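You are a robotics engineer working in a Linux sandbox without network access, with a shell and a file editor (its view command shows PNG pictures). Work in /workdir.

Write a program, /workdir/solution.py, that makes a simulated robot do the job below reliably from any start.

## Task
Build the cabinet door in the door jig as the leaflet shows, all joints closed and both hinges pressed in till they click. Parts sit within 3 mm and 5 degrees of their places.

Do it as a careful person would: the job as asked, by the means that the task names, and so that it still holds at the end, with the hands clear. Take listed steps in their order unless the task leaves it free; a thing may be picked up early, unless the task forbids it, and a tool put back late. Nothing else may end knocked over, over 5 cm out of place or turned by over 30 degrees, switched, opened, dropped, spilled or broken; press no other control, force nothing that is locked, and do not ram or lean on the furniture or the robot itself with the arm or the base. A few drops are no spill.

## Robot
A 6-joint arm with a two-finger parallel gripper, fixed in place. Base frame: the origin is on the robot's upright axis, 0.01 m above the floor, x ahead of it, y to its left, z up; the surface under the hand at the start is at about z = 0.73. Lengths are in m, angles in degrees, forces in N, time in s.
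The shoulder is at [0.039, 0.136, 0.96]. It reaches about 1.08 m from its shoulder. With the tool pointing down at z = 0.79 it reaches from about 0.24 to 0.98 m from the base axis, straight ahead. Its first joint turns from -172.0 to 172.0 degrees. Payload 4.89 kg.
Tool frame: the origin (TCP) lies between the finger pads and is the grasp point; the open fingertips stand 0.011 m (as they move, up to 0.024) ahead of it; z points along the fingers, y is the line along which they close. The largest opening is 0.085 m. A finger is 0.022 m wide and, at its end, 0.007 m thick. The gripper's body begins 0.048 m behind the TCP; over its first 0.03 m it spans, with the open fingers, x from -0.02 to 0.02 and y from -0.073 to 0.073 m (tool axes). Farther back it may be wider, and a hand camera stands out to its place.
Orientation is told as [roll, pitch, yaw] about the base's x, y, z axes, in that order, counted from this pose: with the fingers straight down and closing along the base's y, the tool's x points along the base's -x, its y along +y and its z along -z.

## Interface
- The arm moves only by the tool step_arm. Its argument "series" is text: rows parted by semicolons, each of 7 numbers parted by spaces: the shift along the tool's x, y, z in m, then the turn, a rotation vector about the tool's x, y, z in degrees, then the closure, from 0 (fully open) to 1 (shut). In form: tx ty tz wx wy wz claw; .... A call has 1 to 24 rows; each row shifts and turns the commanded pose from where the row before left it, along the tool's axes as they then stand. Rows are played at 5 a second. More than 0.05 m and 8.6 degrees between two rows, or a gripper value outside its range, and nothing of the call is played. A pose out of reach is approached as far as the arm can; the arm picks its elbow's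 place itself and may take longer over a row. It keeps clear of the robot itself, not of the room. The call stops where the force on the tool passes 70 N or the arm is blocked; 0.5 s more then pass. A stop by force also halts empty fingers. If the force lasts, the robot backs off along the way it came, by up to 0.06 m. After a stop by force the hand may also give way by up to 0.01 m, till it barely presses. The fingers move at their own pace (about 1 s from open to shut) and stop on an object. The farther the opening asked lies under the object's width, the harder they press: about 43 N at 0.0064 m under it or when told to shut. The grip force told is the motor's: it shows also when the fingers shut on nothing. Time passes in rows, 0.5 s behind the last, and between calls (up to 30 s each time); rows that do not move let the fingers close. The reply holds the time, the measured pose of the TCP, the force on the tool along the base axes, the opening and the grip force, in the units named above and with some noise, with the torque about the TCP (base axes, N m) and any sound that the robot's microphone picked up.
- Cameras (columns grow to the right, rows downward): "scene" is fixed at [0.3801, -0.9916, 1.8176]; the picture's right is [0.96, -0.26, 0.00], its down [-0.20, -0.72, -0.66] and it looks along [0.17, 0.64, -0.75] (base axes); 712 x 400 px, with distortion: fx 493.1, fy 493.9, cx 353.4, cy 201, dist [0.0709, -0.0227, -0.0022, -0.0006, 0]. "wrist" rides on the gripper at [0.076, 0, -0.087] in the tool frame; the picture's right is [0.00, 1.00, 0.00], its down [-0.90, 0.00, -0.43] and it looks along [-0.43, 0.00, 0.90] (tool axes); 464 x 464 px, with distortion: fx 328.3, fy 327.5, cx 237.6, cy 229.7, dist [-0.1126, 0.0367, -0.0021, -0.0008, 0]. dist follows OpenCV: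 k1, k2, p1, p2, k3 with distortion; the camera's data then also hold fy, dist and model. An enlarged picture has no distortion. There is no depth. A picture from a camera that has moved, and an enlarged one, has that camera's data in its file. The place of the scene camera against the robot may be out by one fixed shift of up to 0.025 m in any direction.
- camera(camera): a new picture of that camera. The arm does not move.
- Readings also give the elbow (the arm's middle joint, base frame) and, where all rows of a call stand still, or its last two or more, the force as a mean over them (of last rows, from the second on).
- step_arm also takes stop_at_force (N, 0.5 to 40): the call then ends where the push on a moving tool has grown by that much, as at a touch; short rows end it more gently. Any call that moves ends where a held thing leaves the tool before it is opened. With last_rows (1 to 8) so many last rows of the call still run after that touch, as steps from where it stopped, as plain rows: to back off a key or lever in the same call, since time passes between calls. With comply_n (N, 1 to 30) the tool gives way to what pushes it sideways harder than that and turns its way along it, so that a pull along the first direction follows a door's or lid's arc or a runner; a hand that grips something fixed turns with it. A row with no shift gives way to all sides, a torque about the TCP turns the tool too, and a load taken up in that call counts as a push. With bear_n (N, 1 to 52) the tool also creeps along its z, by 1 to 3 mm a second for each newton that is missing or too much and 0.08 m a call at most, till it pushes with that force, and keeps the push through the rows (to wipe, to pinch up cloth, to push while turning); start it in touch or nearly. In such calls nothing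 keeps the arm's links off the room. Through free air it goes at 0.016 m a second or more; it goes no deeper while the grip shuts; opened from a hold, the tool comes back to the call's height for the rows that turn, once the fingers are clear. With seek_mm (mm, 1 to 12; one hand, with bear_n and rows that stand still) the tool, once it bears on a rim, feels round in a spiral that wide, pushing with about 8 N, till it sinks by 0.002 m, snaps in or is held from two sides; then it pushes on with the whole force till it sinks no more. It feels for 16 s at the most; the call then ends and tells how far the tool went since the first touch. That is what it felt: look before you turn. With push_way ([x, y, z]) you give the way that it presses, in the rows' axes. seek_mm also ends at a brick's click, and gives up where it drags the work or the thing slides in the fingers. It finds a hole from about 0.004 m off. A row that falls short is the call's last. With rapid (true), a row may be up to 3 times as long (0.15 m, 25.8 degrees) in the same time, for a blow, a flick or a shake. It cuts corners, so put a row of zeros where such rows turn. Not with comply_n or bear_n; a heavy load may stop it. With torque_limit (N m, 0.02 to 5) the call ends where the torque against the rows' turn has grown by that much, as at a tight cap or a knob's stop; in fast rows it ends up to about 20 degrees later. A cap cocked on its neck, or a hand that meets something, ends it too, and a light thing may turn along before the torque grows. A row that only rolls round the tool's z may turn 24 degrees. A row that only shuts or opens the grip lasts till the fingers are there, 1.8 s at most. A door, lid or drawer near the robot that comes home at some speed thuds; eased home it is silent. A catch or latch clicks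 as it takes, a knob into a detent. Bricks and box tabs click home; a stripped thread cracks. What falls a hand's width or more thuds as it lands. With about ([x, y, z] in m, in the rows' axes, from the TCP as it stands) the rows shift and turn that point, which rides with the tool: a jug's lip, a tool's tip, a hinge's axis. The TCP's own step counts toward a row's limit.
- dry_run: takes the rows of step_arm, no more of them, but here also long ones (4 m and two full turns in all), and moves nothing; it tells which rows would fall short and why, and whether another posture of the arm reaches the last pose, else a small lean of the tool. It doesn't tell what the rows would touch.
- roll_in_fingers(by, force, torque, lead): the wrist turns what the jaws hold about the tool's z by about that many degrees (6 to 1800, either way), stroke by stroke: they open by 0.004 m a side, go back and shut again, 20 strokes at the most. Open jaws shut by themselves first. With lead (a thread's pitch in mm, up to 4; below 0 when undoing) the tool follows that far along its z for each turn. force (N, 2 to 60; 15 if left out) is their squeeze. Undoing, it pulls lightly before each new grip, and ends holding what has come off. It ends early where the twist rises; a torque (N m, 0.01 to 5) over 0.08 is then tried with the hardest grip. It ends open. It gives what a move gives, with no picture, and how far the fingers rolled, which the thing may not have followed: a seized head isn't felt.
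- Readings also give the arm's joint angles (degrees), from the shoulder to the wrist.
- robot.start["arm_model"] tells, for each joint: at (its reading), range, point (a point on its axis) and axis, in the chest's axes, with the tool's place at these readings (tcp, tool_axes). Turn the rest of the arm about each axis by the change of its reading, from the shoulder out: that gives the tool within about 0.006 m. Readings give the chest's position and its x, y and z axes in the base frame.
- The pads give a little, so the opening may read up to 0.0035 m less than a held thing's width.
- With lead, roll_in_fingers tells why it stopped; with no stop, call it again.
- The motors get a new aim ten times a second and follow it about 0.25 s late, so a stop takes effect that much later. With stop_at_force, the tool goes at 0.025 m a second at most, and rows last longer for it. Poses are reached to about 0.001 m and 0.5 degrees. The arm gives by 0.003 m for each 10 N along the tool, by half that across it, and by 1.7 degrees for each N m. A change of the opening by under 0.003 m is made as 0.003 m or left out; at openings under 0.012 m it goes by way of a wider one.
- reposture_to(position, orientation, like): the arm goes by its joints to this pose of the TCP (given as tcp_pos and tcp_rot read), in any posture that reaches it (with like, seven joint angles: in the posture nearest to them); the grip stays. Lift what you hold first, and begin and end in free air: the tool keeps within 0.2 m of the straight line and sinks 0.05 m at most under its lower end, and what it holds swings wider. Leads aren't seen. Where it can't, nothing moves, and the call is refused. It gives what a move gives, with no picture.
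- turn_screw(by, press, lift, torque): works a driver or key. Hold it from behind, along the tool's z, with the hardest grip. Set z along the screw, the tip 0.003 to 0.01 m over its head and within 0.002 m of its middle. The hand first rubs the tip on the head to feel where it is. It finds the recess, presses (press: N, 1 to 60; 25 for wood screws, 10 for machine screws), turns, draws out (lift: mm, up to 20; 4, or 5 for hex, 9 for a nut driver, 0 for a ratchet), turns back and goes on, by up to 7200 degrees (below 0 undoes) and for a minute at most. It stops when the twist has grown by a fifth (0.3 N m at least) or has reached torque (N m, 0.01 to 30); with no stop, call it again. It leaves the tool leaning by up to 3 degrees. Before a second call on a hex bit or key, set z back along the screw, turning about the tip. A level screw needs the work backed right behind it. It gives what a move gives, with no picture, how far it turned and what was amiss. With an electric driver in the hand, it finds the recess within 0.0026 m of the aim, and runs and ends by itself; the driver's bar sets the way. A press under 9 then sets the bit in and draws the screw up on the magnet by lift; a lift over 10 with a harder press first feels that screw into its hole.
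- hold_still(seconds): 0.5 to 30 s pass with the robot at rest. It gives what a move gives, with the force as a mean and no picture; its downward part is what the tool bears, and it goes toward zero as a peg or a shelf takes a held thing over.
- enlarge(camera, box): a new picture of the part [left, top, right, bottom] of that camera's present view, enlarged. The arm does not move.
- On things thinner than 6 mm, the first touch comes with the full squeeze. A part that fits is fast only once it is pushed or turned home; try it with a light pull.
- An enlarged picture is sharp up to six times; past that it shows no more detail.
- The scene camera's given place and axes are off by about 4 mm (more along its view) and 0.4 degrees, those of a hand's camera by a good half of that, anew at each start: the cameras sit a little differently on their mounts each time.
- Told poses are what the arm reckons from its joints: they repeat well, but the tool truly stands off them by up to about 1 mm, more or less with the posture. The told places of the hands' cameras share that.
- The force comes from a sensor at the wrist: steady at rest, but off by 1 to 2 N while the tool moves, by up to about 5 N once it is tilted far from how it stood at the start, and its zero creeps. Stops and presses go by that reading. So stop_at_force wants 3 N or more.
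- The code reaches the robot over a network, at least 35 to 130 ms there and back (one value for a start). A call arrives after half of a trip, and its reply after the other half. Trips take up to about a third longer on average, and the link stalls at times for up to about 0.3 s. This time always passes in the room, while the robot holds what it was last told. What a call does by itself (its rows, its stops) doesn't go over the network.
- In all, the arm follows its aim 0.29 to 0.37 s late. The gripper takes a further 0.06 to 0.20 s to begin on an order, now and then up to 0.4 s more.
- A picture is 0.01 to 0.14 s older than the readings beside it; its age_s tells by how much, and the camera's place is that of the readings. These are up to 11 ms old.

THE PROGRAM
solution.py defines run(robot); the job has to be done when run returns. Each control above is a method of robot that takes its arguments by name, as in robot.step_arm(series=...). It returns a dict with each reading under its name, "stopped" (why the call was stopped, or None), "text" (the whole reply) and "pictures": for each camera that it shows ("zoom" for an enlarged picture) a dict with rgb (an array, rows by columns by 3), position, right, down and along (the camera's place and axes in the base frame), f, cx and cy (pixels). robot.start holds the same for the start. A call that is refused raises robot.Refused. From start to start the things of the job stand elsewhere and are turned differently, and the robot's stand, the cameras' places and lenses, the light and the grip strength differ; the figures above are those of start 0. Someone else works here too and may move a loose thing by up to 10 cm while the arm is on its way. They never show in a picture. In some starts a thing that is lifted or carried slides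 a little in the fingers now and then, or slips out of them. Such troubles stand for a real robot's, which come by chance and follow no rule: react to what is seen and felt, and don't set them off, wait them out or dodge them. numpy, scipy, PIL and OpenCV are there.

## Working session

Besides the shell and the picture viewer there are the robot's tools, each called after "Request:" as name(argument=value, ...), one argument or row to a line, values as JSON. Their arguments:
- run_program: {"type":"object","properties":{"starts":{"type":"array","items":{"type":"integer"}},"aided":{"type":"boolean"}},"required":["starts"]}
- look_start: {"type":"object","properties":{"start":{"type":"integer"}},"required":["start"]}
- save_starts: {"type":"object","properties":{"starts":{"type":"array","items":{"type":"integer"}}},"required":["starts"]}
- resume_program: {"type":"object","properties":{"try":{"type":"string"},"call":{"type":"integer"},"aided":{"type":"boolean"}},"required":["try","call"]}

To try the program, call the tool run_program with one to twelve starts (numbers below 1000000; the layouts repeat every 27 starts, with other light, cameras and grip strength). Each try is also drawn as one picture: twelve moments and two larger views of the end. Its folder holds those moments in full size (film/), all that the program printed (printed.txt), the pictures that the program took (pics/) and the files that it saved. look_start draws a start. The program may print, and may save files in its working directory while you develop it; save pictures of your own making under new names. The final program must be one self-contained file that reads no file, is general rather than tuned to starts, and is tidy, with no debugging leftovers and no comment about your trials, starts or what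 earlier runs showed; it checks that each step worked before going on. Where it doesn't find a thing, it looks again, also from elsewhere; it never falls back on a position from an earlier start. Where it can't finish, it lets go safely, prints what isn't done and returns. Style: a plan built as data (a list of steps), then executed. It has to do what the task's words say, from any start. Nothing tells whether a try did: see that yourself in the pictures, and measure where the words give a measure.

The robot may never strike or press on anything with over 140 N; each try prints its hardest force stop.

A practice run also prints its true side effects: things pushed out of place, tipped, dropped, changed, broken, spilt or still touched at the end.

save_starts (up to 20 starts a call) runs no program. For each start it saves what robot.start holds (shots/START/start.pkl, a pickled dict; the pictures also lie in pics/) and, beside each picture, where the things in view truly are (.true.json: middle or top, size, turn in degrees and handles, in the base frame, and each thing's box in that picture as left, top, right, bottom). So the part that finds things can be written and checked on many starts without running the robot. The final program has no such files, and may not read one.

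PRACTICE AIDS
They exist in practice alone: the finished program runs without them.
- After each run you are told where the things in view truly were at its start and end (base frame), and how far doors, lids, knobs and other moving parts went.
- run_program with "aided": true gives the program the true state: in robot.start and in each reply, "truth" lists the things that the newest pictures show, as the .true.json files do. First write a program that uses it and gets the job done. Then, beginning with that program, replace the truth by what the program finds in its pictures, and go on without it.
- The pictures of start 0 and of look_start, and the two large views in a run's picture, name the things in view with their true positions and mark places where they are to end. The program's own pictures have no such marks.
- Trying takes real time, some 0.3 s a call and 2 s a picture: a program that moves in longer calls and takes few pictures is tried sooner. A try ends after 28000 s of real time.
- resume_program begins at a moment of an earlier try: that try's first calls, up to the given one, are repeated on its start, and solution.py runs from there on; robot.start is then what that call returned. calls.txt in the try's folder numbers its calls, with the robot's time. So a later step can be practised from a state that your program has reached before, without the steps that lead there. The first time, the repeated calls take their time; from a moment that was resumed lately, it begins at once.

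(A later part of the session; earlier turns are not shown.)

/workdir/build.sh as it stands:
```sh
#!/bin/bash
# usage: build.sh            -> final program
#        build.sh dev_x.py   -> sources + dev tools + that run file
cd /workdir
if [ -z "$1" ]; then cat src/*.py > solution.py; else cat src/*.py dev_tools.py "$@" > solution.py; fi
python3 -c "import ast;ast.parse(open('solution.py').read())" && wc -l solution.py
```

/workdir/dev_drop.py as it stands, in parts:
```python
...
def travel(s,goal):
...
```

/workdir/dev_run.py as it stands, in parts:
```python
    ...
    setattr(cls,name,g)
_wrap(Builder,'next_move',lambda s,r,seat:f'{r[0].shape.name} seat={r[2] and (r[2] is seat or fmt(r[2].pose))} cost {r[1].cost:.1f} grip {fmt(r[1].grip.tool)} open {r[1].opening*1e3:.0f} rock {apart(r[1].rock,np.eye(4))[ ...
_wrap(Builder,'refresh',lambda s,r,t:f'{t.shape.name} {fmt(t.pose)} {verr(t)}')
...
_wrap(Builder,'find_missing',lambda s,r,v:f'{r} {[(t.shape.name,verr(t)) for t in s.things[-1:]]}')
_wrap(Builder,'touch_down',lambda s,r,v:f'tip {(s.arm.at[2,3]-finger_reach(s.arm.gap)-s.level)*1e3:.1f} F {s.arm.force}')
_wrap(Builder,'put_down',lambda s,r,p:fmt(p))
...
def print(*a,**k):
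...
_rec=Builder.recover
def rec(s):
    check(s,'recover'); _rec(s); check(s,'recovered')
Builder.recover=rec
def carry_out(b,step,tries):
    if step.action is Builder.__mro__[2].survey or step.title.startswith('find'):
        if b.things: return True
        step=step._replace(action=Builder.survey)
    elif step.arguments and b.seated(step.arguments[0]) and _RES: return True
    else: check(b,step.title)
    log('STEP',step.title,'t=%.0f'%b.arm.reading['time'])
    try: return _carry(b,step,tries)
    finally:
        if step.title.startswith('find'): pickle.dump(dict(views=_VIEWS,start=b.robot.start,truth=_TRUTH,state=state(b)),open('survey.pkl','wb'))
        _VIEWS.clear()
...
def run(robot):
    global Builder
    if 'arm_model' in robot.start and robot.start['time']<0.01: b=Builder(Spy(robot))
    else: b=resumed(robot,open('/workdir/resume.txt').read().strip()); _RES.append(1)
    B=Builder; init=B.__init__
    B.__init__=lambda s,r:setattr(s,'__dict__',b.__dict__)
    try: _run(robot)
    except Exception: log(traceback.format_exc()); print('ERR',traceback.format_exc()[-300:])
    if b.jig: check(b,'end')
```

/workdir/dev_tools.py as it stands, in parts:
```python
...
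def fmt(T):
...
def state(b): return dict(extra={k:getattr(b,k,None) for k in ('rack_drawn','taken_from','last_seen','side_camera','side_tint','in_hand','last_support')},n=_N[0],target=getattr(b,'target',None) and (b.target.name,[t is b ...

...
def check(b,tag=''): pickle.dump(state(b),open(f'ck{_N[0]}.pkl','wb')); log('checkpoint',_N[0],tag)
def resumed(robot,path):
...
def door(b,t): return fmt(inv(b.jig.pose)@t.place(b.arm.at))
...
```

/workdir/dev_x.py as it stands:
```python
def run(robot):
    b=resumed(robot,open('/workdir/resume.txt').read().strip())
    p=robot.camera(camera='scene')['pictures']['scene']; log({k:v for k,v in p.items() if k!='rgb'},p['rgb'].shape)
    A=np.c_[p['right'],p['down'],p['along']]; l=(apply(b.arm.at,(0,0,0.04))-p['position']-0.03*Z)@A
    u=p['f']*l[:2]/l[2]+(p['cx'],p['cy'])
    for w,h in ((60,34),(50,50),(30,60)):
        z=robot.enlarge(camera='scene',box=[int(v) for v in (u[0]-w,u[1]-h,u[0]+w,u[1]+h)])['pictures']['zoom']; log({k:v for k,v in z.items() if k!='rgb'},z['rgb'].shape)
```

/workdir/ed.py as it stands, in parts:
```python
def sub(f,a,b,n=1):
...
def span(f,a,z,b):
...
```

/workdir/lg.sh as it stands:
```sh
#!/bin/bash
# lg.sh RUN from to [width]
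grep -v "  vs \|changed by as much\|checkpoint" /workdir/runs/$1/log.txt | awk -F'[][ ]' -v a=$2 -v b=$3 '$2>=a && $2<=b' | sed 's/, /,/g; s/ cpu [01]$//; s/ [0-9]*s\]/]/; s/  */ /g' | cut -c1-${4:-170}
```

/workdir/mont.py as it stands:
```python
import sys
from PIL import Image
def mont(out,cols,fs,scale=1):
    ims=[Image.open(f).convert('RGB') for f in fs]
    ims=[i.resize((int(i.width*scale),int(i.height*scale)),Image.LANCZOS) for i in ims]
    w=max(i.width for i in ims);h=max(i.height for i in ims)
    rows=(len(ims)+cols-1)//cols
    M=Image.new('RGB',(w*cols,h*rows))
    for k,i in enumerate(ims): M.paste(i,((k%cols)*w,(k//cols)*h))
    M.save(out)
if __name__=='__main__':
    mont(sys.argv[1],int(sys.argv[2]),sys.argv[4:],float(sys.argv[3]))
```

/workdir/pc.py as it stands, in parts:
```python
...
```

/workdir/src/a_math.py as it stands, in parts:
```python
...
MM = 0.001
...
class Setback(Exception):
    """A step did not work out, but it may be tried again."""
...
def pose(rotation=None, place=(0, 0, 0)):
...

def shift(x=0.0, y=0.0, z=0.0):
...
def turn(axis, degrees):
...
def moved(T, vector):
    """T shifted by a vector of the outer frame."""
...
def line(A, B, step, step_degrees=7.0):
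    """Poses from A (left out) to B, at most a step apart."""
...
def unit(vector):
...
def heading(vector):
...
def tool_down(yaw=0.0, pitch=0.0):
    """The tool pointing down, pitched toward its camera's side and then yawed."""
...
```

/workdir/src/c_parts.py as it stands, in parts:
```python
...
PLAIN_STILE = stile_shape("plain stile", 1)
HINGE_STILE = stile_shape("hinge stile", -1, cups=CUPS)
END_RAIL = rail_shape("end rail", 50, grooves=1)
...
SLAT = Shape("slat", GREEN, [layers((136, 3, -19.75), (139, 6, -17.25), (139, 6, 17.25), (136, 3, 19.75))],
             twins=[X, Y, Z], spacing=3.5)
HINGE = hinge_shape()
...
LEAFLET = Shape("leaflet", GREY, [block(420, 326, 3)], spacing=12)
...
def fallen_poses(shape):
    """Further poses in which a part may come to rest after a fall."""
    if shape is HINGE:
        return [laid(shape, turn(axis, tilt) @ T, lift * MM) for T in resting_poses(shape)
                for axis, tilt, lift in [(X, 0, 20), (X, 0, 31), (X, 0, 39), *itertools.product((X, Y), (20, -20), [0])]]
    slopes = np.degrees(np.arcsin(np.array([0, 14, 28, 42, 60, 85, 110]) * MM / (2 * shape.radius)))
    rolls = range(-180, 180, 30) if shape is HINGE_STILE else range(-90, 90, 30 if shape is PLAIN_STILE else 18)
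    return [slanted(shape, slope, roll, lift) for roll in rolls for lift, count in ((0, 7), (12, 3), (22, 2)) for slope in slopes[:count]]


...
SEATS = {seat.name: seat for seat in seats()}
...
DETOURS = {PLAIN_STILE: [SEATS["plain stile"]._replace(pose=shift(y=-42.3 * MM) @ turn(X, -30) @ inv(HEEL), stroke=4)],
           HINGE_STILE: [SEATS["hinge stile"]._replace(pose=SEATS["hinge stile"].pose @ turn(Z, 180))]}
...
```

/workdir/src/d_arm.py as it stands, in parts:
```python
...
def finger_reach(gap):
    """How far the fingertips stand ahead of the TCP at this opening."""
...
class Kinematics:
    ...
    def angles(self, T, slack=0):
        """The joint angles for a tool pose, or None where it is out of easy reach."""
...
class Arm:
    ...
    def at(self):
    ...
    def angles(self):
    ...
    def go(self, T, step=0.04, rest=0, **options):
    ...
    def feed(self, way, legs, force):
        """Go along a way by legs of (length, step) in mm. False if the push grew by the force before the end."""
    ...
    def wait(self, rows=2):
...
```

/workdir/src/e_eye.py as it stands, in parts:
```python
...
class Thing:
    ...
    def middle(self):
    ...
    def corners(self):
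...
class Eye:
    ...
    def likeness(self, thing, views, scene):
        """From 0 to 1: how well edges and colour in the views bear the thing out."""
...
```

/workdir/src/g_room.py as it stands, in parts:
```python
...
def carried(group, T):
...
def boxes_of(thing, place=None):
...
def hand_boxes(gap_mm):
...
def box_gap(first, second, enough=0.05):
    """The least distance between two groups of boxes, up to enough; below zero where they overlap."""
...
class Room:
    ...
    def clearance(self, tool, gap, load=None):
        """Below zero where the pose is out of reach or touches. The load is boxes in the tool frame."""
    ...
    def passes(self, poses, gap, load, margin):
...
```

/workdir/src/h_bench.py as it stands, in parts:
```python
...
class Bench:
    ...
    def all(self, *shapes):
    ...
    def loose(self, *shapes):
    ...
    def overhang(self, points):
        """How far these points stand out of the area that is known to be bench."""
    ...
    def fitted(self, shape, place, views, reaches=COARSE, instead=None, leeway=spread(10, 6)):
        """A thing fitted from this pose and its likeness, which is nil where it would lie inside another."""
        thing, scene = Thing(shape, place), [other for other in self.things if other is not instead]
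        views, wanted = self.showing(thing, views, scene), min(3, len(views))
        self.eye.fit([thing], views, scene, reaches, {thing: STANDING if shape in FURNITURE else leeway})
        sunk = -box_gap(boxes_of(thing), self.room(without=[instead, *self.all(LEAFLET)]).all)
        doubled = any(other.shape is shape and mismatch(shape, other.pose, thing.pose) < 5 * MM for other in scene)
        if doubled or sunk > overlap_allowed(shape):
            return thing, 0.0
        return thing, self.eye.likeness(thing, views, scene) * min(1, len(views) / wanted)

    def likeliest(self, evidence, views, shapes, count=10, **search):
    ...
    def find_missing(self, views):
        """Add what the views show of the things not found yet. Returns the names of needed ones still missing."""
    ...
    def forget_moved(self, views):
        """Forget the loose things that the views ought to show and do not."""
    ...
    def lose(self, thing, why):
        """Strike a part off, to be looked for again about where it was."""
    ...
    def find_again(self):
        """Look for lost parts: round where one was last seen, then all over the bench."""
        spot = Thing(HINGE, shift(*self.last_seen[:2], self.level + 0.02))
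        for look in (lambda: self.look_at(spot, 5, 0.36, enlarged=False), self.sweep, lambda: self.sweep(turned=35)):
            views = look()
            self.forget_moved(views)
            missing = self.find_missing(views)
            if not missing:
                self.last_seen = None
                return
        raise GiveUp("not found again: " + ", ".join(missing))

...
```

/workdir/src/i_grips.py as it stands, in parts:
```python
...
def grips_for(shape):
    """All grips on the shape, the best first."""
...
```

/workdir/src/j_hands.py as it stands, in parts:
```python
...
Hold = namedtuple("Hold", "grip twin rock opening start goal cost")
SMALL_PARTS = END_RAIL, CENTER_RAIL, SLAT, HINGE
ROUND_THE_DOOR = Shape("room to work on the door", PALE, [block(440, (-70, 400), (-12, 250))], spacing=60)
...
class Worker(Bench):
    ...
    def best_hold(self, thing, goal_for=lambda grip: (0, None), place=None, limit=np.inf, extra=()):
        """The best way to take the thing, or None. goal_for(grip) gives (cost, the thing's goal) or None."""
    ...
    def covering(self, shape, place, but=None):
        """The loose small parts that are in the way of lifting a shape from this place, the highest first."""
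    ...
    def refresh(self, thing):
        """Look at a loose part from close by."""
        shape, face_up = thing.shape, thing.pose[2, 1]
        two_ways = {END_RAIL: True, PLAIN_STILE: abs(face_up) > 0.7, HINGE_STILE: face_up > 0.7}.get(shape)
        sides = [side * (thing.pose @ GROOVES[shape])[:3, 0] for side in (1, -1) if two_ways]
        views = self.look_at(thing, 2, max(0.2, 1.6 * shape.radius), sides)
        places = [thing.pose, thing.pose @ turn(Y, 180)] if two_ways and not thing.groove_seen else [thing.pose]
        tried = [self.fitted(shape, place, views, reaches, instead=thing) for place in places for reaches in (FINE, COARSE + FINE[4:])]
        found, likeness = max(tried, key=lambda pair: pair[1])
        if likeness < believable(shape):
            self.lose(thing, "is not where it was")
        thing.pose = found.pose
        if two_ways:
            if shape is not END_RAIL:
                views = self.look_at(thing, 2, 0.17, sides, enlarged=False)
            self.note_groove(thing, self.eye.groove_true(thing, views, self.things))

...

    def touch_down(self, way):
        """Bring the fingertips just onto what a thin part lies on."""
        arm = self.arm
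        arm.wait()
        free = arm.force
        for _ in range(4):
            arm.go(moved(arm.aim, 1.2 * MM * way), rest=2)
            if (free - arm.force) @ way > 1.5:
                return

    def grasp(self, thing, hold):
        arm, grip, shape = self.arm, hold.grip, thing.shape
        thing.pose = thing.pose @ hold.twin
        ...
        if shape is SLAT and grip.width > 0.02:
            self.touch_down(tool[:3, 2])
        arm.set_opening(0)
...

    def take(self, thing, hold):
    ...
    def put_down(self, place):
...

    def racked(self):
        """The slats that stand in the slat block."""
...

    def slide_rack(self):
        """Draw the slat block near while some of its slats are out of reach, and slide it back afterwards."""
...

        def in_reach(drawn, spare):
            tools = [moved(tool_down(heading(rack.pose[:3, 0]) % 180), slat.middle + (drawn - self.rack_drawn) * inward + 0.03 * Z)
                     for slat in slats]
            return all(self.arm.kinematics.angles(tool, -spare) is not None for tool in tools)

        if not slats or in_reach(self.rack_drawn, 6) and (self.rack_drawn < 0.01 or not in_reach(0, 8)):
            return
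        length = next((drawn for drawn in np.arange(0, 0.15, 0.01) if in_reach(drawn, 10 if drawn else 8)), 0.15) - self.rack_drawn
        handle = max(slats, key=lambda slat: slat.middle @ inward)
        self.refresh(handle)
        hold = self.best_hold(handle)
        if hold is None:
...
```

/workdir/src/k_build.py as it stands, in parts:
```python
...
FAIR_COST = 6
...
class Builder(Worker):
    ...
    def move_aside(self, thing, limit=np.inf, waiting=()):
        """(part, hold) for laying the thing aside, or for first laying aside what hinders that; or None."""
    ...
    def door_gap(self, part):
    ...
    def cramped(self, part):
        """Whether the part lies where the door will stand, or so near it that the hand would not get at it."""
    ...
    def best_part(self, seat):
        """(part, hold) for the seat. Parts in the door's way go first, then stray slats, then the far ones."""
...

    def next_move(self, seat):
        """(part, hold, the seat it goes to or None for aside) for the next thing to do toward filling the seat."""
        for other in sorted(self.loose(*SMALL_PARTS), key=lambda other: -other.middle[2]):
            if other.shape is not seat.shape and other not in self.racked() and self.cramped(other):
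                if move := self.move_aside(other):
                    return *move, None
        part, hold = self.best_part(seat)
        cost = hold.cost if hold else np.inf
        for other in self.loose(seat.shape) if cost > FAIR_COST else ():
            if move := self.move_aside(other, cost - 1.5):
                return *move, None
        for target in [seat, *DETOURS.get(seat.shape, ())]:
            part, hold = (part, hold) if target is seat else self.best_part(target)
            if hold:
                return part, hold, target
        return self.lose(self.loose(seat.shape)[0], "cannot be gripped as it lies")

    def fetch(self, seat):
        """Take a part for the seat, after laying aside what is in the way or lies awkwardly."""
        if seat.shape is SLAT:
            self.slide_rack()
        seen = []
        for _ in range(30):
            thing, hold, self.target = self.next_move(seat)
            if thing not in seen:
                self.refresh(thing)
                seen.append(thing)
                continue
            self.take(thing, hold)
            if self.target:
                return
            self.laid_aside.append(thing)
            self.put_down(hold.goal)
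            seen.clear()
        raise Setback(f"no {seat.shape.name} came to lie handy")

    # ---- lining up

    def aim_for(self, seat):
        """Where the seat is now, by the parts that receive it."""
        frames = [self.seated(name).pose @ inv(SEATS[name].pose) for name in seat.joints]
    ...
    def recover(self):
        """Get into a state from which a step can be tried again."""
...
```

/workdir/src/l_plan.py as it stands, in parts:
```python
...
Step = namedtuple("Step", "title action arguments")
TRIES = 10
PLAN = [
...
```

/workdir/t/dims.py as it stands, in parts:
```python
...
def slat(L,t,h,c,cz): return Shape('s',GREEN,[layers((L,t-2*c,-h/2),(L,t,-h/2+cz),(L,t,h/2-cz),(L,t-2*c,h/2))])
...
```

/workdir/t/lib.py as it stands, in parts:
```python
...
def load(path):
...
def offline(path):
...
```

```bash
cd /workdir && cat > /tmp/e.py <<'EOF'
from ed import *
sub('c','range(-90, 90, 30 if shape is PLAIN_STILE else 18)','range(-90, 91, 30 if shape is PLAIN_STILE else 18)')
span('j','''        def in_reach(drawn, spare):''','''        handle = max(''','''        def in_reach(drawn, spare):
            def reached(slat):
                place = moved(slat.pose, (drawn - self.rack_drawn) * inward + 0.03 * Z)
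                return any(self.arm.kinematics.angles(place @ grip.tool, -spare) is not None
                           for grip in grips_for(SLAT) if place[2, :3] @ grip.inward < -0.9)
            return all(map(reached, slats))

        length = next((drawn for drawn in np.arange(0, 0.1, 0.01) if in_reach(drawn, 10 if drawn else 6)), 0.1) - self.rack_drawn
        if not slats or abs(length) < 8 * MM or in_reach(self.rack_drawn, 5) and not in_reach(0, 6):
            return
''')
sub('h','''            self.forget_moved(views)
            missing =''','''            self.find_missing(views)
            self.forget_moved(views)
            missing =''')
sub('h','''        return thing, self.eye.likeness(thing, views, scene) * min(1, len(views) / wanted)
''','''        afloat = sunk < -4 * MM
        return thing, self.eye.likeness(thing, views, scene) * min(1, len(views) / wanted) * (0.75 if afloat else 1)
''')
sub('h','which is nil where it would lie inside another.','which is nil inside another thing and less in mid-air.')
sub('j','''SMALL_PARTS =''','''Drag = namedtuple("Drag", "tool gap vector")
SMALL_PARTS =''')
sub('j','''    def racked(self):''','''    # ---- dragging

    def touches(self, thing):
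        """(tool pose, opening) with the fingertips on top of the thing, the steadiest first."""
        own, size = boxes_of(thing), np.ptp(thing.shape.corners, axis=0)
        along = thing.pose[:3, size.argmax()]
        for share, gap, pitch, yaw in itertools.product((0, 0.2, -0.2, 0.35, -0.35), (0.045, 0), (0, 20, -20, 35, -35), (90, -90, 0, 180)):
            if gap and (thing.shape is HINGE or yaw % 180 == 0 or abs(share) > 0.3):
                continue
            tool = moved(tool_down(heading(along) + yaw, pitch), thing.middle + share * size.max() * along + 0.06 * Z)
            tool = tool @ shift(z=-finger_reach(gap))
            for _ in range(6):
                tool = moved(tool, -Z * (left := box_gap(carried(hand_boxes(round(gap / MM)), tool), own)))
            if left < 0.5 * MM:
                yield tool, gap

    def best_drag(self, thing):
        """The best way to drag a thing into the open and within reach, or None."""
        room, options = self.room([thing]), []
        along = thing.pose[:3, np.ptp(thing.shape.corners, axis=0).argmax()]
        least, farthest = min(box_gap(boxes_of(thing), room.things), 0) - 1.5 * MM, max(0, self.overhang(thing.corners))
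        for angle in range(0, 360, 15):
            way = turn(Z, heading(along) + angle)[:3, 0]
            for length in np.arange(1, 25) * 5 * MM:
                place = moved(thing.pose, length * way)
                gap = box_gap(boxes_of(thing, place), room.things, 0.025)
                if gap < least or self.overhang(thing.corners + length * way) > farthest:
                    break
                if round(length / MM) in (30, 50, 80, 120):
                    hold = self.best_hold(thing, place=place, limit=3)
                    options.append(((hold.cost if hold else 6) + 15 * length - 120 * gap + abs(way @ along), length * way))
        touches = [(tool, gap) for tool, gap in self.touches(thing)
                   if room.passes([tool, moved(tool, 0.02 * Z), moved(tool, 0.04 * Z)], gap, None, 2 * MM)]
        return next((Drag(tool, gap, vector) for _, vector in sorted(options, key=lambda pair: pair[0]) for tool, gap in touches
                     if room.passes(line(tool, moved(tool, vector), 0.01) + [moved(tool, vector + 0.04 * Z)], gap, None, 2 * MM)), None)

    def drag(self, thing, drag):
        """Press the fingertips lightly on the thing and draw it along."""
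        arm = self.arm
        arm.opening = drag.gap
        self.travel(moved(drag.tool, 0.04 * Z))
        arm.go(moved(drag.tool, 8 * MM * Z), 0.015, rest=2)
        if not arm.feed(-Z, [(18, 1.5)], 6):
            before = arm.at[:3, 3]
            arm.feed(unit(drag.vector), [(np.linalg.norm(drag.vector) / MM, 5)], 25)
            thing.pose = moved(thing.pose, (arm.at[:3, 3] - before) * [1, 1, 0])
        arm.go(moved(arm.aim, 0.04 * Z), 0.015)

    def racked(self):''')
span('k','    def next_move(self, seat):','    # ---- lining up','''    def next_move(self, seat):
        """(part, hold or drag, the seat it goes to or None) for the next thing to do toward filling the seat."""
        part, hold = self.best_part(seat)
        for other in sorted(self.loose(*SMALL_PARTS), key=lambda other: -other.middle[2]):
            own_kind = other.shape is seat.shape
            if other is not part and other not in self.racked() and (self.door_gap(other) < 0 if own_kind else self.cramped(other)):
                if move := self.move_aside(other):
                    return *move, None
                if self.laid_aside.count(other) < 4 and (drag := self.best_drag(other)):
                    return other, drag, None
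        cost = hold.cost if hold else np.inf
        for other in self.loose(seat.shape) if cost > FAIR_COST else ():
            if other not in self.racked() and (move := self.move_aside(other, cost - 1.5)):
                return *move, None
        for target in [seat, *DETOURS.get(seat.shape, ())]:
            part, hold = (part, hold) if target is seat else self.best_part(target)
            if hold:
                return part, hold, target
        awkward = [other for part in self.loose(seat.shape) for other in self.covering(part.shape, part.pose, but=part) + [part]]
        return next(((part, drag, None) for part in awkward if (drag := self.best_drag(part))), (awkward[0], None, None))

    def fetch(self, seat):
        """Take a part for the seat, after laying aside what is in the way or lies awkwardly."""
        if seat.shape is SLAT:
            self.slide_rack()
        seen = []
        for _ in range(30):
            thing, means, self.target = self.next_move(seat)
            if thing not in seen:
                self.refresh(thing)
                seen.append(thing)
                continue
            if means is None:
                self.lose(thing, "cannot be gripped as it lies")
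            if isinstance(means, Drag):
                self.drag(thing, means)
            else:
                self.take(thing, means)
                if self.target:
                    return
                self.put_down(means.goal)
            self.laid_aside.append(thing)
            seen.clear()
        raise Setback(f"no {seat.shape.name} came to lie handy")

''')
sub('dev_run.py',"lambda s,r,seat:f'{r[0].shape.name} seat=","lambda s,r,seat:f'{r[0].shape.name} {r[1] and (fmt(r[1].tool),r[1].gap,r[1].vector.round(3))}' if not isinstance(r[1],Hold) else f'{r[0].shape.name} seat=")
EOF
PYTHONPATH=. python3 /tmp/e.py; grep checkpoint runs/028_start12/log.txt | tail -22 | head -4;  grep checkpoint runs/028_start15/log.txt | tail -16 | head -4; cat > /tmp/a.py <<'EOF'
exec(open('/workdir/t/lib.py').read())
for run,n,name in (('028_start12',628,'right slat 4'),('028_start15',789,'hinge stile'),('028_start16',139,'plain stile')):
    cs=sorted(int(re.findall(r'ck(\d+)',f)[0]) for f in glob.glob(f'runs/{run}/ck*.pkl'))
    for c in cs[::-1]:
        b=offline(f'{run}/ck{c}.pkl')
        if b.loose(SEATS[name].shape): break
    t0=time.time(); t=b.loose(SEATS[name].shape)[-1]; d=b.best_drag(t); print(run,c,door(b,t),d and (fmt(d.tool),d.gap,d.vector),time.time()-t0)
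EOF
python3 /tmp/a.py
```

```text
[617 968s] checkpoint 617 fit the right slat 4
[617 978s] checkpoint 617 recover
[628 995s] checkpoint 628 recovered
[628 1004s] checkpoint 628 recover
[778 1240s] checkpoint 778 recovered
[778 1241s] checkpoint 778 recover
[789 1262s] checkpoint 789 recovered
[789 1262s] checkpoint 789 recover
028_start12 577 [259.7, 34.1, -7.1] [-74.31, -56.73, 58.6] ('[815.2, -389.6, 763.7] [140.96, 111.94, -0.0]', 0.045, array([ 0.029, -0.007,  0.   ])) 0.495830774307251
028_start15 742 [5.7, -126.5, -2.6] [-91.33, 3.75, -3.76] ('[652.2, -126.3, 774.0] [13.75, 179.47, -0.0]', 0.045, array([-0.03 ,  0.005,  0.   ])) 0.5398998260498047
028_start16 56 [41.0, -129.9, 13.1] [0.02, -0.04, -176.57] ('[632.5, -44.9, 803.3] [179.92, 5.43, -0.0]', 0.045, array([-0.006, -0.029,  0.   ])) 0.34241342544555664
```

```bash
cd /workdir && cat > /tmp/e.py <<'EOF'
from ed import *
sub('dev_run.py',"""    else: b=resumed(robot,open('/workdir/resume.txt').read().strip()); _RES.append(1)""","""    else:
        L=[l.split() for l in open('/workdir/resume.txt') if l.strip()]
        p,n=min(L,key=lambda l:np.linalg.norm(pickle.load(open('/workdir/runs/'+l[0],'rb'))['aim'][:3,3]-robot.start['tcp_pos']))
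        b=resumed(robot,p); _RES.append(int(n))
        if b.last_seen is not None: b.recover()""")
sub('dev_run.py',"""    else: check(b,step.title)
""","""    else: check(b,step.title)
    if _RES:
        _RES[0]-=1
        if _RES[0]<0: return True
""")
sub('dev_run.py',"check(s,'recover'); _rec(s); check(s,'recovered')","check(s,'recover'); _rec(s); pickle.dump(state(s),open(f'rec{_N[0]}.pkl','wb'))")
EOF
PYTHONPATH=. python3 /tmp/e.py; printf "028_start12/ck617.pkl 1\n028_start15/ck778.pkl 1\n028_start16/ck128.pkl 1\n" > resume.txt; ./build.sh dev_run.py
```

```text
2370 solution.py
```

Request:
resume_program(
  try="028_start12",
  call=617,
  aided=true,
)

```text
start 12: the program ran to its end; ended at 1802 s after 306 calls; force stops 0; side effects: none; picture: runs/029_start12/film.png
truly, at the start (base frame, m): plain stile middle [0.674, -0.113, 0.757], turned 80.0 degrees; end rail middle [0.884, 0.274, 0.749], turned -113.0 degrees; end rail middle [0.909, -0.036, 0.742], turned -169.0 degrees; center rail middle [0.771, 0.329, 0.742], turned -54.0 degrees; door slat middle [0.681, -0.447, 0.762], turned -99.0 degrees; door slat middle [0.716, -0.454, 0.762], turned -99.0 degrees; door slat middle [0.751, -0.461, 0.762], turned -99.0 degrees; door slat middle [0.787, -0.465, 0.762], turned -99.0 degrees; door slat middle [0.822, -0.474, 0.762], turned -99.0 degrees; door slat middle [0.859, -0.475, 0.762], turned -99.0 degrees; door slat middle [0.894, -0.484, 0.762], turned -99.0 degrees; door slat middle [0.929, -0.492, 0.762], turned -99.0 degrees; hinge stile middle [0.564, 0.182, 0.742], turned 94.0 degrees; cup hinge middle [0.949, 0.211, 0.77], turned 83.0 degrees; cup hinge middle [0.744, 0.401, 0.742], turned -92.0 degrees
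truly, at the end (base frame, m): plain stile middle [0.799, -0.138, 0.769], turned 92.0 degrees; end rail middle [0.792, 0.032, 0.866], turned -88.0 degrees; end rail middle [0.805, -0.307, 0.866], turned 92.0 degrees; center rail middle [0.799, -0.138, 0.866], turned 92.0 degrees; door slat middle [0.802, -0.22, 0.885], turned 92.0 degrees; door slat middle [0.802, -0.221, 0.846], turned 92.0 degrees; door slat middle [0.802, -0.221, 0.806], turned 92.0 degrees; door slat middle [0.796, -0.055, 0.925], turned 92.0 degrees; door slat middle [0.876, -0.401, 0.735], turned 167.0 degrees; door slat middle [0.796, -0.056, 0.885], turned 92.0 degrees; door slat middle [0.796, -0.056, 0.846], turned 92.0 degrees; door slat middle [0.796, -0.056, 0.806], turned 92.0 degrees; hinge stile middle [0.564, 0.182, 0.742], turned 94.0 degrees; cup hinge middle [0.95, 0.211, 0.77], turned 85.0 degrees; cup hinge middle [0.744, 0.401, 0.742], turned -92.0 degrees; slat block middle [0.803, -0.469, 0.743], turned -99.0 degrees
[648] fit the right slat 4: the slat is not where it was
[679] fit the right slat 4: the slat is not where it was
[709] fit the right slat 4: the slat is not where it was
[742] fit the right slat 4: the slat is not where it was
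[773] fit the right slat 4: the slat is not where it was
[802] fit the right slat 4: the slat is not where it was
[833] fit the right slat 4: the slat is not where it was
[862] fit the right slat 4: the slat is not where it was
[894] fit the right slat 4: the slat is not where it was
[923] fit the right slat 4: the slat is not where it was
[923] Not done: fit the right slat 4; fit the hinge stile; fit the left hinge; fit the right hinge; check the door; take the hand away
```

Request:
resume_program(
  try="028_start15",
  call=778,
  aided=true,
)

```text
start 15: the program ran to its end; ended at 1538 s after 169 calls; force stops 0; side effects: none; picture: runs/030_start15/film.png
truly, at the start (base frame, m): plain stile middle [0.694, -0.087, 0.758], turned -85.0 degrees; end rail middle [0.885, 0.208, 0.742], turned -164.0 degrees; end rail middle [0.893, -0.101, 0.749], turned 122.0 degrees; center rail middle [0.751, 0.315, 0.742], turned 80.0 degrees; door slat middle [0.557, -0.454, 0.763], turned -87.0 degrees; door slat middle [0.593, -0.454, 0.763], turned -87.0 degrees; door slat middle [0.629, -0.453, 0.763], turned -87.0 degrees; door slat middle [0.665, -0.449, 0.763], turned -87.0 degrees; door slat middle [0.701, -0.45, 0.763], turned -87.0 degrees; door slat middle [0.737, -0.444, 0.763], turned -87.0 degrees; door slat middle [0.773, -0.445, 0.763], turned -87.0 degrees; door slat middle [0.809, -0.445, 0.763], turned -87.0 degrees; hinge stile middle [0.583, -0.095, 0.742], turned -98.0 degrees; cup hinge middle [0.851, 0.367, 0.743], turned 150.0 degrees; cup hinge middle [0.602, 0.376, 0.743], turned 165.0 degrees; rail block middle [0.723, 0.228, 0.749], turned -100.0 degrees
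truly, at the end (base frame, m): plain stile middle [0.779, -0.129, 0.77], turned 86.0 degrees; end rail middle [0.767, -0.298, 0.867], turned 86.0 degrees; end rail middle [0.791, 0.041, 0.867], turned -94.0 degrees; center rail middle [0.779, -0.128, 0.867], turned -94.0 degrees; door slat middle [0.774, -0.211, 0.925], turned -94.0 degrees; door slat middle [0.774, -0.211, 0.886], turned -94.0 degrees; door slat middle [0.773, -0.21, 0.846], turned -94.0 degrees; door slat middle [0.773, -0.211, 0.807], turned 86.0 degrees; door slat middle [0.785, -0.046, 0.925], turned -94.0 degrees; door slat middle [0.785, -0.046, 0.886], turned -94.0 degrees; door slat middle [0.785, -0.046, 0.846], turned -94.0 degrees; door slat middle [0.785, -0.046, 0.807], turned 86.0 degrees; hinge stile middle [0.986, -0.07, 0.758], turned -91.0 degrees; cup hinge middle [0.851, 0.367, 0.743], turned 150.0 degrees; cup hinge middle [0.602, 0.376, 0.743], turned 165.0 degrees; door leaflet middle [1.112, -0.055, 0.866], turned -96.0 degrees
[794] fit the hinge stile: the hinge stile cannot be gripped as it lies
[811] fit the hinge stile: the hinge stile cannot be gripped as it lies
[828] fit the hinge stile: the hinge stile cannot be gripped as it lies
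[845] fit the hinge stile: the hinge stile cannot be gripped as it lies
[862] fit the hinge stile: the hinge stile cannot be gripped as it lies
[879] fit the hinge stile: the hinge stile cannot be gripped as it lies
[896] fit the hinge stile: the hinge stile cannot be gripped as it lies
[913] fit the hinge stile: the hinge stile cannot be gripped as it lies
[930] fit the hinge stile: the hinge stile cannot be gripped as it lies
[947] fit the hinge stile: the hinge stile cannot be gripped as it lies
[947] Not done: fit the hinge stile; fit the left hinge; fit the right hinge; check the door; take the hand away
```

Request:
resume_program(
  try="028_start16",
  call=128,
  aided=true,
)

```text
start 16: the program ran to its end; ended at 712 s after 214 calls; force stops 0; side effects: none; picture: runs/031_start16/film.png
truly, at the start (base frame, m): plain stile middle [0.633, -0.045, 0.756], turned 94.0 degrees; end rail middle [0.802, 0.39, 0.74], turned 85.0 degrees; end rail middle [0.527, 0.292, 0.74], turned 141.0 degrees; center rail middle [0.743, 0.003, 0.752], turned 97.0 degrees; door slat middle [0.665, -0.367, 0.76], turned -82.0 degrees; door slat middle [0.7, -0.363, 0.76], turned -82.0 degrees; door slat middle [0.736, -0.359, 0.76], turned -82.0 degrees; door slat middle [0.772, -0.352, 0.76], turned -82.0 degrees; door slat middle [0.808, -0.35, 0.76], turned -82.0 degrees; door slat middle [0.843, -0.341, 0.76], turned -82.0 degrees; door slat middle [0.879, -0.34, 0.76], turned -82.0 degrees; door slat middle [0.915, -0.336, 0.76], turned -82.0 degrees; hinge stile middle [0.553, -0.019, 0.74], turned -93.0 degrees; cup hinge middle [0.833, 0.2, 0.741], turned -25.0 degrees; cup hinge middle [0.916, 0.296, 0.741], turned 88.0 degrees
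truly, at the end (base frame, m): plain stile middle [0.763, -0.004, 0.768], turned 90.0 degrees; end rail middle [0.802, 0.39, 0.74], turned 85.0 degrees; end rail middle [0.527, 0.292, 0.74], turned 141.0 degrees; center rail middle [0.695, 0.521, 0.74], turned 90.0 degrees; door slat middle [0.665, -0.367, 0.76], turned -82.0 degrees; door slat middle [0.7, -0.363, 0.76], turned -82.0 degrees; door slat middle [0.736, -0.359, 0.76], turned -82.0 degrees; door slat middle [0.772, -0.352, 0.76], turned -82.0 degrees; door slat middle [0.843, -0.341, 0.76], turned -82.0 degrees; door slat middle [0.879, -0.34, 0.76], turned -82.0 degrees; door slat middle [0.915, -0.336, 0.76], turned -82.0 degrees; hinge stile middle [0.553, -0.019, 0.74], turned -93.0 degrees; cup hinge middle [0.589, 0.451, 0.741], turned 179.0 degrees; cup hinge middle [0.916, 0.296, 0.741], turned 88.0 degrees; rail block middle [0.712, 0.297, 0.747], turned -90.0 degrees; door leaflet middle [1.025, 0.01, 0.863], turned -85.0 degrees
[154] fit the plain stile: the plain stile is not where it was
[180] fit the plain stile: the plain stile is not where it was
[206] fit the plain stile: the plain stile is not where it was
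[233] fit the plain stile: the plain stile is not where it was
[259] fit the plain stile: the plain stile is not where it was
[307] fit the plain stile: the plain stile was set down to be gripped anew
[342] The door is built.
```

```bash
cd /workdir; ./lg.sh 029_start12 617 712 190; echo; ./lg.sh 030_start15 778 812 170; echo; ./lg.sh 031_start16 128 310 190 | grep -v " door \|held"; python3 pc.py 029_start12 4 0.8 643-648 675-679
```

```text
[628] find_missing [] [('slat',[-0.3,0.5,3.3])] cpu 3
[628] find_missing [] [('slat',[-0.3,0.5,3.3])]
[628] STEP fit the right slat 4 t=932
[628] next_move slat ('[815.7,-389.3,765.0] [140.78,112.17,-0.0]',0.045,array([ 0.029,-0.007, 0. ])) cpu 12
[634] refresh slat [842.3,-395.4,736.8] [-92.73,10.23,-10.76] [-0.7,0.6,1.8]
[634] next_move slat ('[815.2,-389.0,762.8] [141.11,111.75,-0.0]',0.045,array([ 0.029,-0.007, 0. ])) cpu 12
[638] feed False [815.0,-389.2,760.0] [-141.11,-111.64,-0.12] F [1. 0.1 0.8] T [ 0.01 0.15 -0.04]
[639] feed True [843.9,-395.8,759.9] [-141.06,-111.61,-0.25] F [ 0. -0.7 0.5] T [ 0.03 0. -0.04]
[640] next_move slat ('[821.9,-398.9,766.5] [-130.17,-103.08,-22.95]',0,array([0.03 ,0.001,0. ])) cpu 12
[648] PRINT fit the right slat 4: the slat is not where it was
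[659] find_missing [] [('slat',[-0.9,0.2,3.1])] cpu 3
[659] find_missing [] [('slat',[-0.9,0.2,3.1])]
[659] next_move slat ('[820.1,-390.5,763.8] [140.99,111.9,-0.0]',0.045,array([ 0.029,-0.007, 0. ])) cpu 12
[666] refresh slat [847.3,-397.1,736.7] [-13.8,-120.0,120.48] [-0.7,-0.1,1.7]
[666] next_move slat ('[820.2,-390.7,762.2] [141.06,111.81,-0.0]',0.045,array([ 0.029,-0.007, 0. ])) cpu 12
[670] feed False [820.4,-391.2,760.0] [-140.98,-111.74,-0.47] F [0.9 0.2 1.4] T [-0.01 0.15 0. ]
[671] feed True [849.3,-397.7,760.1] [-140.92,-111.69,-0.37] F [ 1.2 -0.2 0.1] T [-0.01 0.19 0. ]
[672] next_move slat ('[828.8,-392.5,764.2] [141.06,111.81,-0.0]',0,array([0.03 ,0.001,0. ])) cpu 12
[679] PRINT fit the right slat 4: the slat is not where it was
[690] find_missing [] [('slat',[-0.4,-0.4,3.2])] cpu 3
[690] find_missing [] [('slat',[-0.4,-0.4,3.2])]
[690] next_move slat ('[826.6,-392.1,764.4] [140.84,112.09,-0.0]',0.045,array([ 0.029,-0.007, 0. ])) cpu 12
[696] refresh slat [853.5,-398.3,737.0] [-13.9,-115.68,124.71] [-0.5,-0.3,2.0]
[696] next_move slat ('[826.4,-391.9,763.2] [141.06,111.82,-0.0]',0.045,array([ 0.029,-0.007, 0. ])) cpu 12
[700] feed False [826.5,-392.4,760.0] [-141.1,-111.63,0.1] F [ 1.1 -0.3 0.9] T [0.02 0.14 0. ]
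[701] feed True [855.1,-399.7,759.8] [-141.1,-111.63,0.1] F [ 0.4 -0.3 1.3] T [ 0.05 0.07 -0.02]
[702] next_move slat ('[855.0,-399.2,763.2] [141.06,111.82,-0.0]',0.045,array([-0.029, 0.007, 0. ])) cpu 12
[709] PRINT fit the right slat 4: the slat is not where it was

[789] find_missing [] [('hinge stile',[0.5,-0.2,-0.2])] cpu 6
[789] find_missing [] [('hinge stile',[0.5,-0.2,-0.2])]
[789] STEP fit the hinge stile t=1243
[789] next_move hinge stile None
[794] refresh hinge stile [985.9,-68.6,759.5] [-0.12,-0.19,89.36] [-0.1,1.4,1.5]
[794] next_move hinge stile None
[794] PRINT fit the hinge stile: the hinge stile cannot be gripped as it lies
[806] find_missing [] [('hinge stile',[0.3,-0.0,-0.2])] cpu 5
[806] find_missing [] [('hinge stile',[0.3,-0.0,-0.2])]
[806] next_move hinge stile None
[811] refresh hinge stile [986.1,-68.8,759.1] [-0.09,-0.14,89.37] [0.1,1.2,1.1]
[811] next_move hinge stile None
[811] PRINT fit the hinge stile: the hinge stile cannot be gripped as it lies

[139] find_missing [] [('plain stile',[-0.6,-0.6,0.7])] cpu 46
[139] find_missing [] [('plain stile',[-0.6,-0.6,0.7])]
[139] STEP fit the plain stile t=257
[139] next_move plain stile ('[655.4,-36.6,821.0] [-150.39,98.91,0.0]',0.045,array([ 0.012,-0.028, 0. ]))
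[143] refresh plain stile [655.6,-36.4,772.8] [-175.7,-36.27,2.68] [-0.4,-0.4,0.8]
[143] next_move plain stile ('[655.6,-36.4,821.1] [-150.39,98.9,0.0]',0.045,array([ 0.012,-0.028, 0. ]))
[146] feed False [656.0,-36.2,820.3] [150.2,-98.85,0.18] F [0.1 0.4 0.8] T [-0.03 0.05 0.01]
[147] feed True [667.5,-64.3,820.3] [150.27,-98.89,0.26] F [0.1 0.1 0.3] T [-0.03 0.03 -0.01]
[148] next_move plain stile ('[667.1,-64.5,821.1] [-150.39,98.9,0.0]',0.045,array([ 0.012,-0.028, 0. ]))
[154] PRINT fit the plain stile: the plain stile is not where it was
[165] find_missing [] [('plain stile',[-0.6,-0.6,0.9])] cpu 38
[165] find_missing [] [('plain stile',[-0.6,-0.6,0.9])]
[165] next_move plain stile ('[655.4,-36.6,821.2] [-150.36,98.96,0.0]',0.045,array([ 0.012,-0.028, 0. ]))
[169] refresh plain stile [655.5,-36.5,773.0] [-175.72,-36.25,2.74] [-0.5,-0.5,1.0]
[169] next_move plain stile ('[655.5,-36.5,821.4] [-150.38,98.92,0.0]',0.045,array([ 0.012,-0.028, 0. ]))
[172] feed False [656.1,-36.7,820.1] [150.43,-98.44,-0.04] F [0.6 0.4 0.9] T [-0.04 0.15 -0.02]
[173] feed True [666.8,-64.1,820.2] [150.43,-98.44,-0.04] F [ 0.1 -0.1 -0.2] T [0. 0.07 0. ]
[174] next_move plain stile ('[666.2,-63.9,821.4] [-150.38,98.92,0.0]',0.045,array([ 0.012,-0.028, 0. ]))
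[180] PRINT fit the plain stile: the plain stile is not where it was
[191] find_missing [] [('plain stile',[-0.4,-0.6,0.9])] cpu 39
[191] find_missing [] [('end rail',[0.8,3.0,-1.2])] cpu 5
[191] next_move plain stile ('[655.6,-36.6,821.2] [98.94,150.37,-0.0]',0.045,array([ 0.012,-0.028, 0. ]))
[195] refresh plain stile [655.5,-36.7,772.8] [35.97,-174.59,-0.81] [-0.5,-0.7,0.8]
[195] next_move plain stile ('[655.5,-36.7,821.2] [98.96,150.35,-0.0]',0.045,array([ 0.012,-0.028, 0. ]))
[199] feed False [656.2,-36.8,819.9] [98.92,150.31,-0.43] F [ 0.9 -0.2 -0.4] T [0.03 0.15 0. ]
[200] feed True [667.6,-64.6,820.0] [98.89,150.27,-0.3] F [ 0.3 0.8 -0.1] T [-0.12 0.08 -0.01]
[201] next_move plain stile ('[666.9,-64.5,821.2] [98.96,150.35,-0.0]',0.045,array([ 0.012,-0.028, 0. ]))
[206] PRINT fit the plain stile: the plain stile is not where it was
[217] find_missing [] [('plain stile',[-0.4,-0.6,0.8])] cpu 45
[217] find_missing [] [('plain stile',[-0.4,-0.6,0.8])]
[217] next_move plain stile ('[655.6,-36.6,821.1] [-150.33,98.99,0.0]',0.045,array([ 0.012,-0.028, 0. ]))
[222] refresh plain stile [655.2,-36.7,772.5] [-175.97,-36.24,2.61] [-0.8,-0.7,0.5]
[222] next_move plain stile ('[655.2,-36.7,820.7] [-150.34,98.98,0.0]',0.045,array([ 0.012,-0.028, 0. ]))
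[225] feed False [655.3,-36.8,820.1] [150.33,-98.75,0.05] F [0.6 0. 0.6] T [-0.02 0.12 -0.01]
[226] feed True [666.9,-64.7,819.9] [150.4,-98.79,0.13] F [ 0.5 0.1 -1.1] T [-0.02 0.1 -0.01]
[227] next_move plain stile ('[666.8,-64.6,820.7] [-150.34,98.98,0.0]',0.045,array([ 0.012,-0.028, 0. ]))
[233] PRINT fit the plain stile: the plain stile is not where it was
[244] find_missing [] [('plain stile',[-0.4,-0.7,0.9])] cpu 41
[244] find_missing [] [('end rail',[-0.7,3.6,-2.1])] cpu 4
[244] next_move plain stile ('[655.6,-36.7,821.2] [99.0,150.33,-0.0]',0.045,array([ 0.012,-0.028, 0. ]))
[248] refresh plain stile [655.5,-36.6,772.9] [35.93,-174.57,-0.79] [-0.5,-0.6,0.9]
[248] next_move plain stile ('[655.5,-36.6,821.3] [98.99,150.34,-0.0]',0.045,array([ 0.012,-0.028, 0. ]))
[252] feed False [655.4,-36.8,819.8] [-99.02,-149.89,0.0] F [ 1.2 -0.2 1.4] T [0.01 0.23 0. ]
[253] feed True [667.6,-65.0,821.2] [-99.06,-149.96,0.09] F [1. 0.1 2.5] T [-0.14 0.2 0.03]
[254] next_move plain stile ('[667.7,-64.8,821.3] [98.99,150.34,-0.0]',0.045,array([ 0.012,-0.028, 0. ]))
[259] PRINT fit the plain stile: the plain stile is not where it was
[270] find_missing [] [('plain stile',[-0.4,-0.3,0.8])] cpu 10
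[270] find_missing [] [('plain stile',[-0.4,-0.3,0.8])]
[270] next_move plain stile seat=[0.0,-38.0,26.4] [-30.0,0.0,0.0] cost 0.0 grip [0.0,-19.0,0.0] [0.0,127.28,127.28] open 68 rock 0
[280] groove plain stile 1.82
[280] refresh plain stile [665.9,-61.1,757.0] [-25.66,115.35,-114.71] [-0.1,-0.1,1.0]
[280] next_move plain stile seat=[0.0,-38.0,26.4] [-30.0,0.0,0.0] cost 0.0 grip [0.0,-19.0,0.0] [0.0,127.28,127.28] open 68 rock 0
[287] take gap 50.0/50.0
[303] line_up goal [0.1,0.9,0.2] [0.07,0.08,-0.02] at [-0.4,-3.8,8.2] [-0.68,0.32,-0.02] cpu 3
[304] feed False [703.8,-3.2,781.5] [90.73,90.96,52.52] F [-1.7 -3.5 3.4] T [-0.09 0.3 0.35]
[305] lower True [0.1,-37.6,26.6] [-30.58,-0.11,-0.11] [3.2,-1.4,3.2] cpu 3
[307] PRINT fit the plain stile: the plain stile was set down to be gripped anew
[308] next_move plain stile seat=True cost 0.0 grip [30.0,0.0,27.3] [0.0,180.0,0.0] open 37 rock 0
[643, 644, 647, 648, 675, 676, 678, 679] 452 131
```

View /workdir/t/a.png

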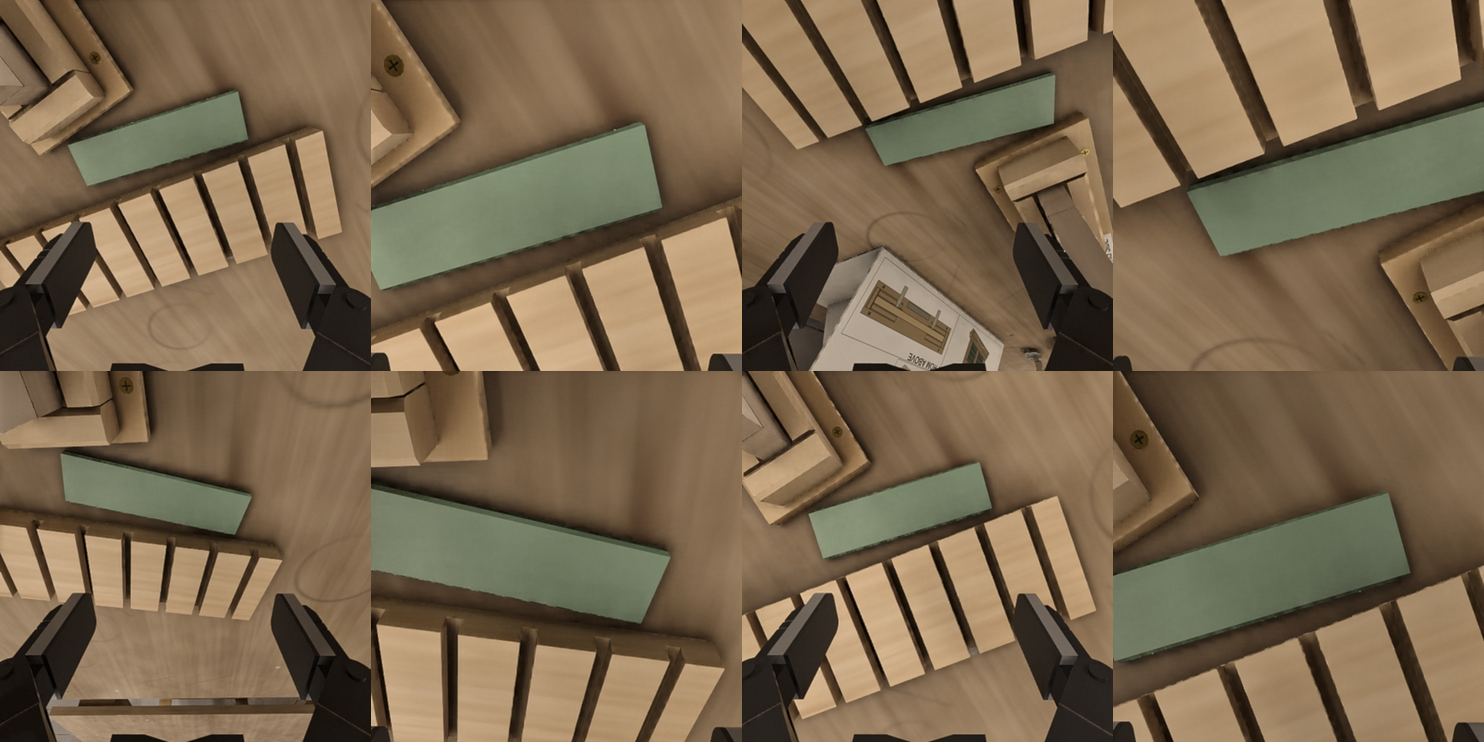

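```bash
cd /workdir && cat > /tmp/a.py <<'EOF'
exec(open('/workdir/t/lib.py').read())
b=offline('030_start15/rec806.pkl'); t,=b.loose(HINGE_STILE); room=b.room([t])
print(b.overhang(t.corners),[(o.shape.name,round(box_gap(boxes_of(t),boxes_of(o))*1e3)) for o in b.things if box_gap(boxes_of(t),boxes_of(o))<.05])
for tool,gap in list(b.touches(t))[:14]: print(fmt(tool),gap,room.clearance(tool,gap),b.arm.kinematics.angles(tool))
print(fmt(b.all(LEAFLET)[0].pose),b.all(LEAFLET)[0].corners.min(0))
EOF
python3 /tmp/a.py
```

```text
0.0075433469411492204 [('leaflet', -9), ('hinge stile', -7)]
[986.3, -70.0, 805.2] [-180.0, 1.0, 0.0] 0.045 -1.0 None
[986.3, -70.0, 805.2] [1.0, 180.0, -0.0] 0.045 -1.0 None
[978.6, -70.0, 807.3] [177.15, -0.98, 31.24] 0.045 -0.014328335458952523 [-13.918  61.969  51.872 133.346  85.492 167.491]
[993.9, -70.1, 807.3] [-0.88, -160.0, -0.16] 0.045 -1.0 None
[993.9, -70.1, 807.3] [-177.15, 0.98, 31.24] 0.045 -1.0 None
[978.6, -70.0, 807.3] [0.88, 160.0, -0.16] 0.045 -0.014328335370041332 [-13.918  61.969  51.872 133.346  85.492 -12.509]
[973.4, -69.9, 807.4] [171.48, -0.95, 54.07] 0.045 -0.022558481971245697 [-14.968  59.137  66.521 159.811  81.836 168.177]
[999.1, -70.2, 807.5] [-0.8, -145.0, -0.25] 0.045 -1.0 None
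[999.1, -70.2, 807.5] [-171.48, 0.95, 54.07] 0.045 -1.0 None
[973.4, -69.9, 807.4] [0.8, 145.0, -0.25] 0.045 -0.022558481971245405 [-14.968  59.137  66.521 159.811  81.836 -11.823]
[986.3, -70.0, 807.2] [-180.0, 1.0, 0.0] 0 -1.0 None
[986.3, -70.0, 807.2] [1.0, 180.0, -0.0] 0 -1.0 None
[986.3, -70.0, 807.2] [-126.57, 127.98, 0.0] 0 -1.0 None
[986.3, -70.0, 807.2] [127.98, 126.57, -0.0] 0 -1.0 None
[1094.5, -53.8, 879.1] [44.13, -50.02, -87.35] [ 0.985 -0.273  0.738]
```

```bash
cd /workdir && cat > /tmp/e.py <<'EOF'
from ed import *
span('j','    def touch_down(self, way):','    def grasp(','''    def touch_down(self, way, free, force):
        """Edge along a way till the fingertips press with this force, against the reading in free air."""
        arm = self.arm
        for _ in range(4):
            arm.go(moved(arm.aim, 1.2 * MM * way), rest=2)
            if (free - arm.force) @ way > force:
                return

''')
sub('j','''            self.touch_down(tool[:3, 2])''','''            arm.wait()
            self.touch_down(tool[:3, 2], arm.force, 1.5)''')
sub('j','''        if not arm.feed(-Z, [(18, 1.5)], 6):
''','''        free = arm.force
        if not arm.feed(-Z, [(18, 1.5)], 6):
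            self.touch_down(-Z, free, 6)
''')
sub('j','(0, 20, -20, 35, -35)','(0, 10, -10, 22, -22, 35, -35)')
sub('j','''        shape, face_up = thing.shape, thing.pose[2, 1]
        two_ways = {END_RAIL: True, PLAIN_STILE: abs(face_up) > 0.7, HINGE_STILE: face_up > 0.7}.get(shape)
''','''        shape, up = thing.shape, thing.pose[2, :3]
        two_ways = {END_RAIL: True, PLAIN_STILE: up[2] < 0.8, HINGE_STILE: min(up[1:]) > -0.8}.get(shape)
''')
sub('dev_run.py',"lambda s,r,v:f'tip","lambda s,r,*v:f'tip")
sub('l','TRIES = 10','TRIES = 12')
EOF
PYTHONPATH=. python3 /tmp/e.py; python3 /tmp/a.py | head -8; ./build.sh dev_run.py dev_drop.py; mkdir -p bak/032; cp src/* bak/032; sed -i "s/^_P=.*/_P={'plain stile':.2,'hinge stile':.6,'slat':.25,'end rail':.15,'center rail':.15,'cup hinge':.5}/" dev_drop.py; ./build.sh dev_run.py dev_drop.py
```

```text
0.0075433469411492204 [('leaflet', -9), ('hinge stile', -7)]
[986.3, -70.0, 805.2] [-180.0, 1.0, 0.0] 0.045 -1.0 None
[986.3, -70.0, 805.2] [1.0, 180.0, -0.0] 0.045 -1.0 None
[982.4, -70.0, 806.5] [179.26, -0.99, 15.68] 0.045 0.024826915612640024 [-13.247  67.795  35.895 113.453  87.827 167.573]
[990.1, -70.1, 806.5] [-0.94, -170.0, -0.08] 0.045 -1.0 None
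[990.1, -70.1, 806.5] [-179.26, 0.99, 15.68] 0.045 -1.0 None
[982.4, -70.0, 806.5] [0.94, 170.0, -0.08] 0.045 0.02482691568779753 [-13.247  67.795  35.895 113.453  87.827 -12.427]
[977.9, -70.0, 807.4] [176.57, -0.98, 34.32] 0.045 -0.020726482253830742 [-14.057  61.249  54.331 137.034  85.011 167.523]
2387 solution.py
2387 solution.py
```

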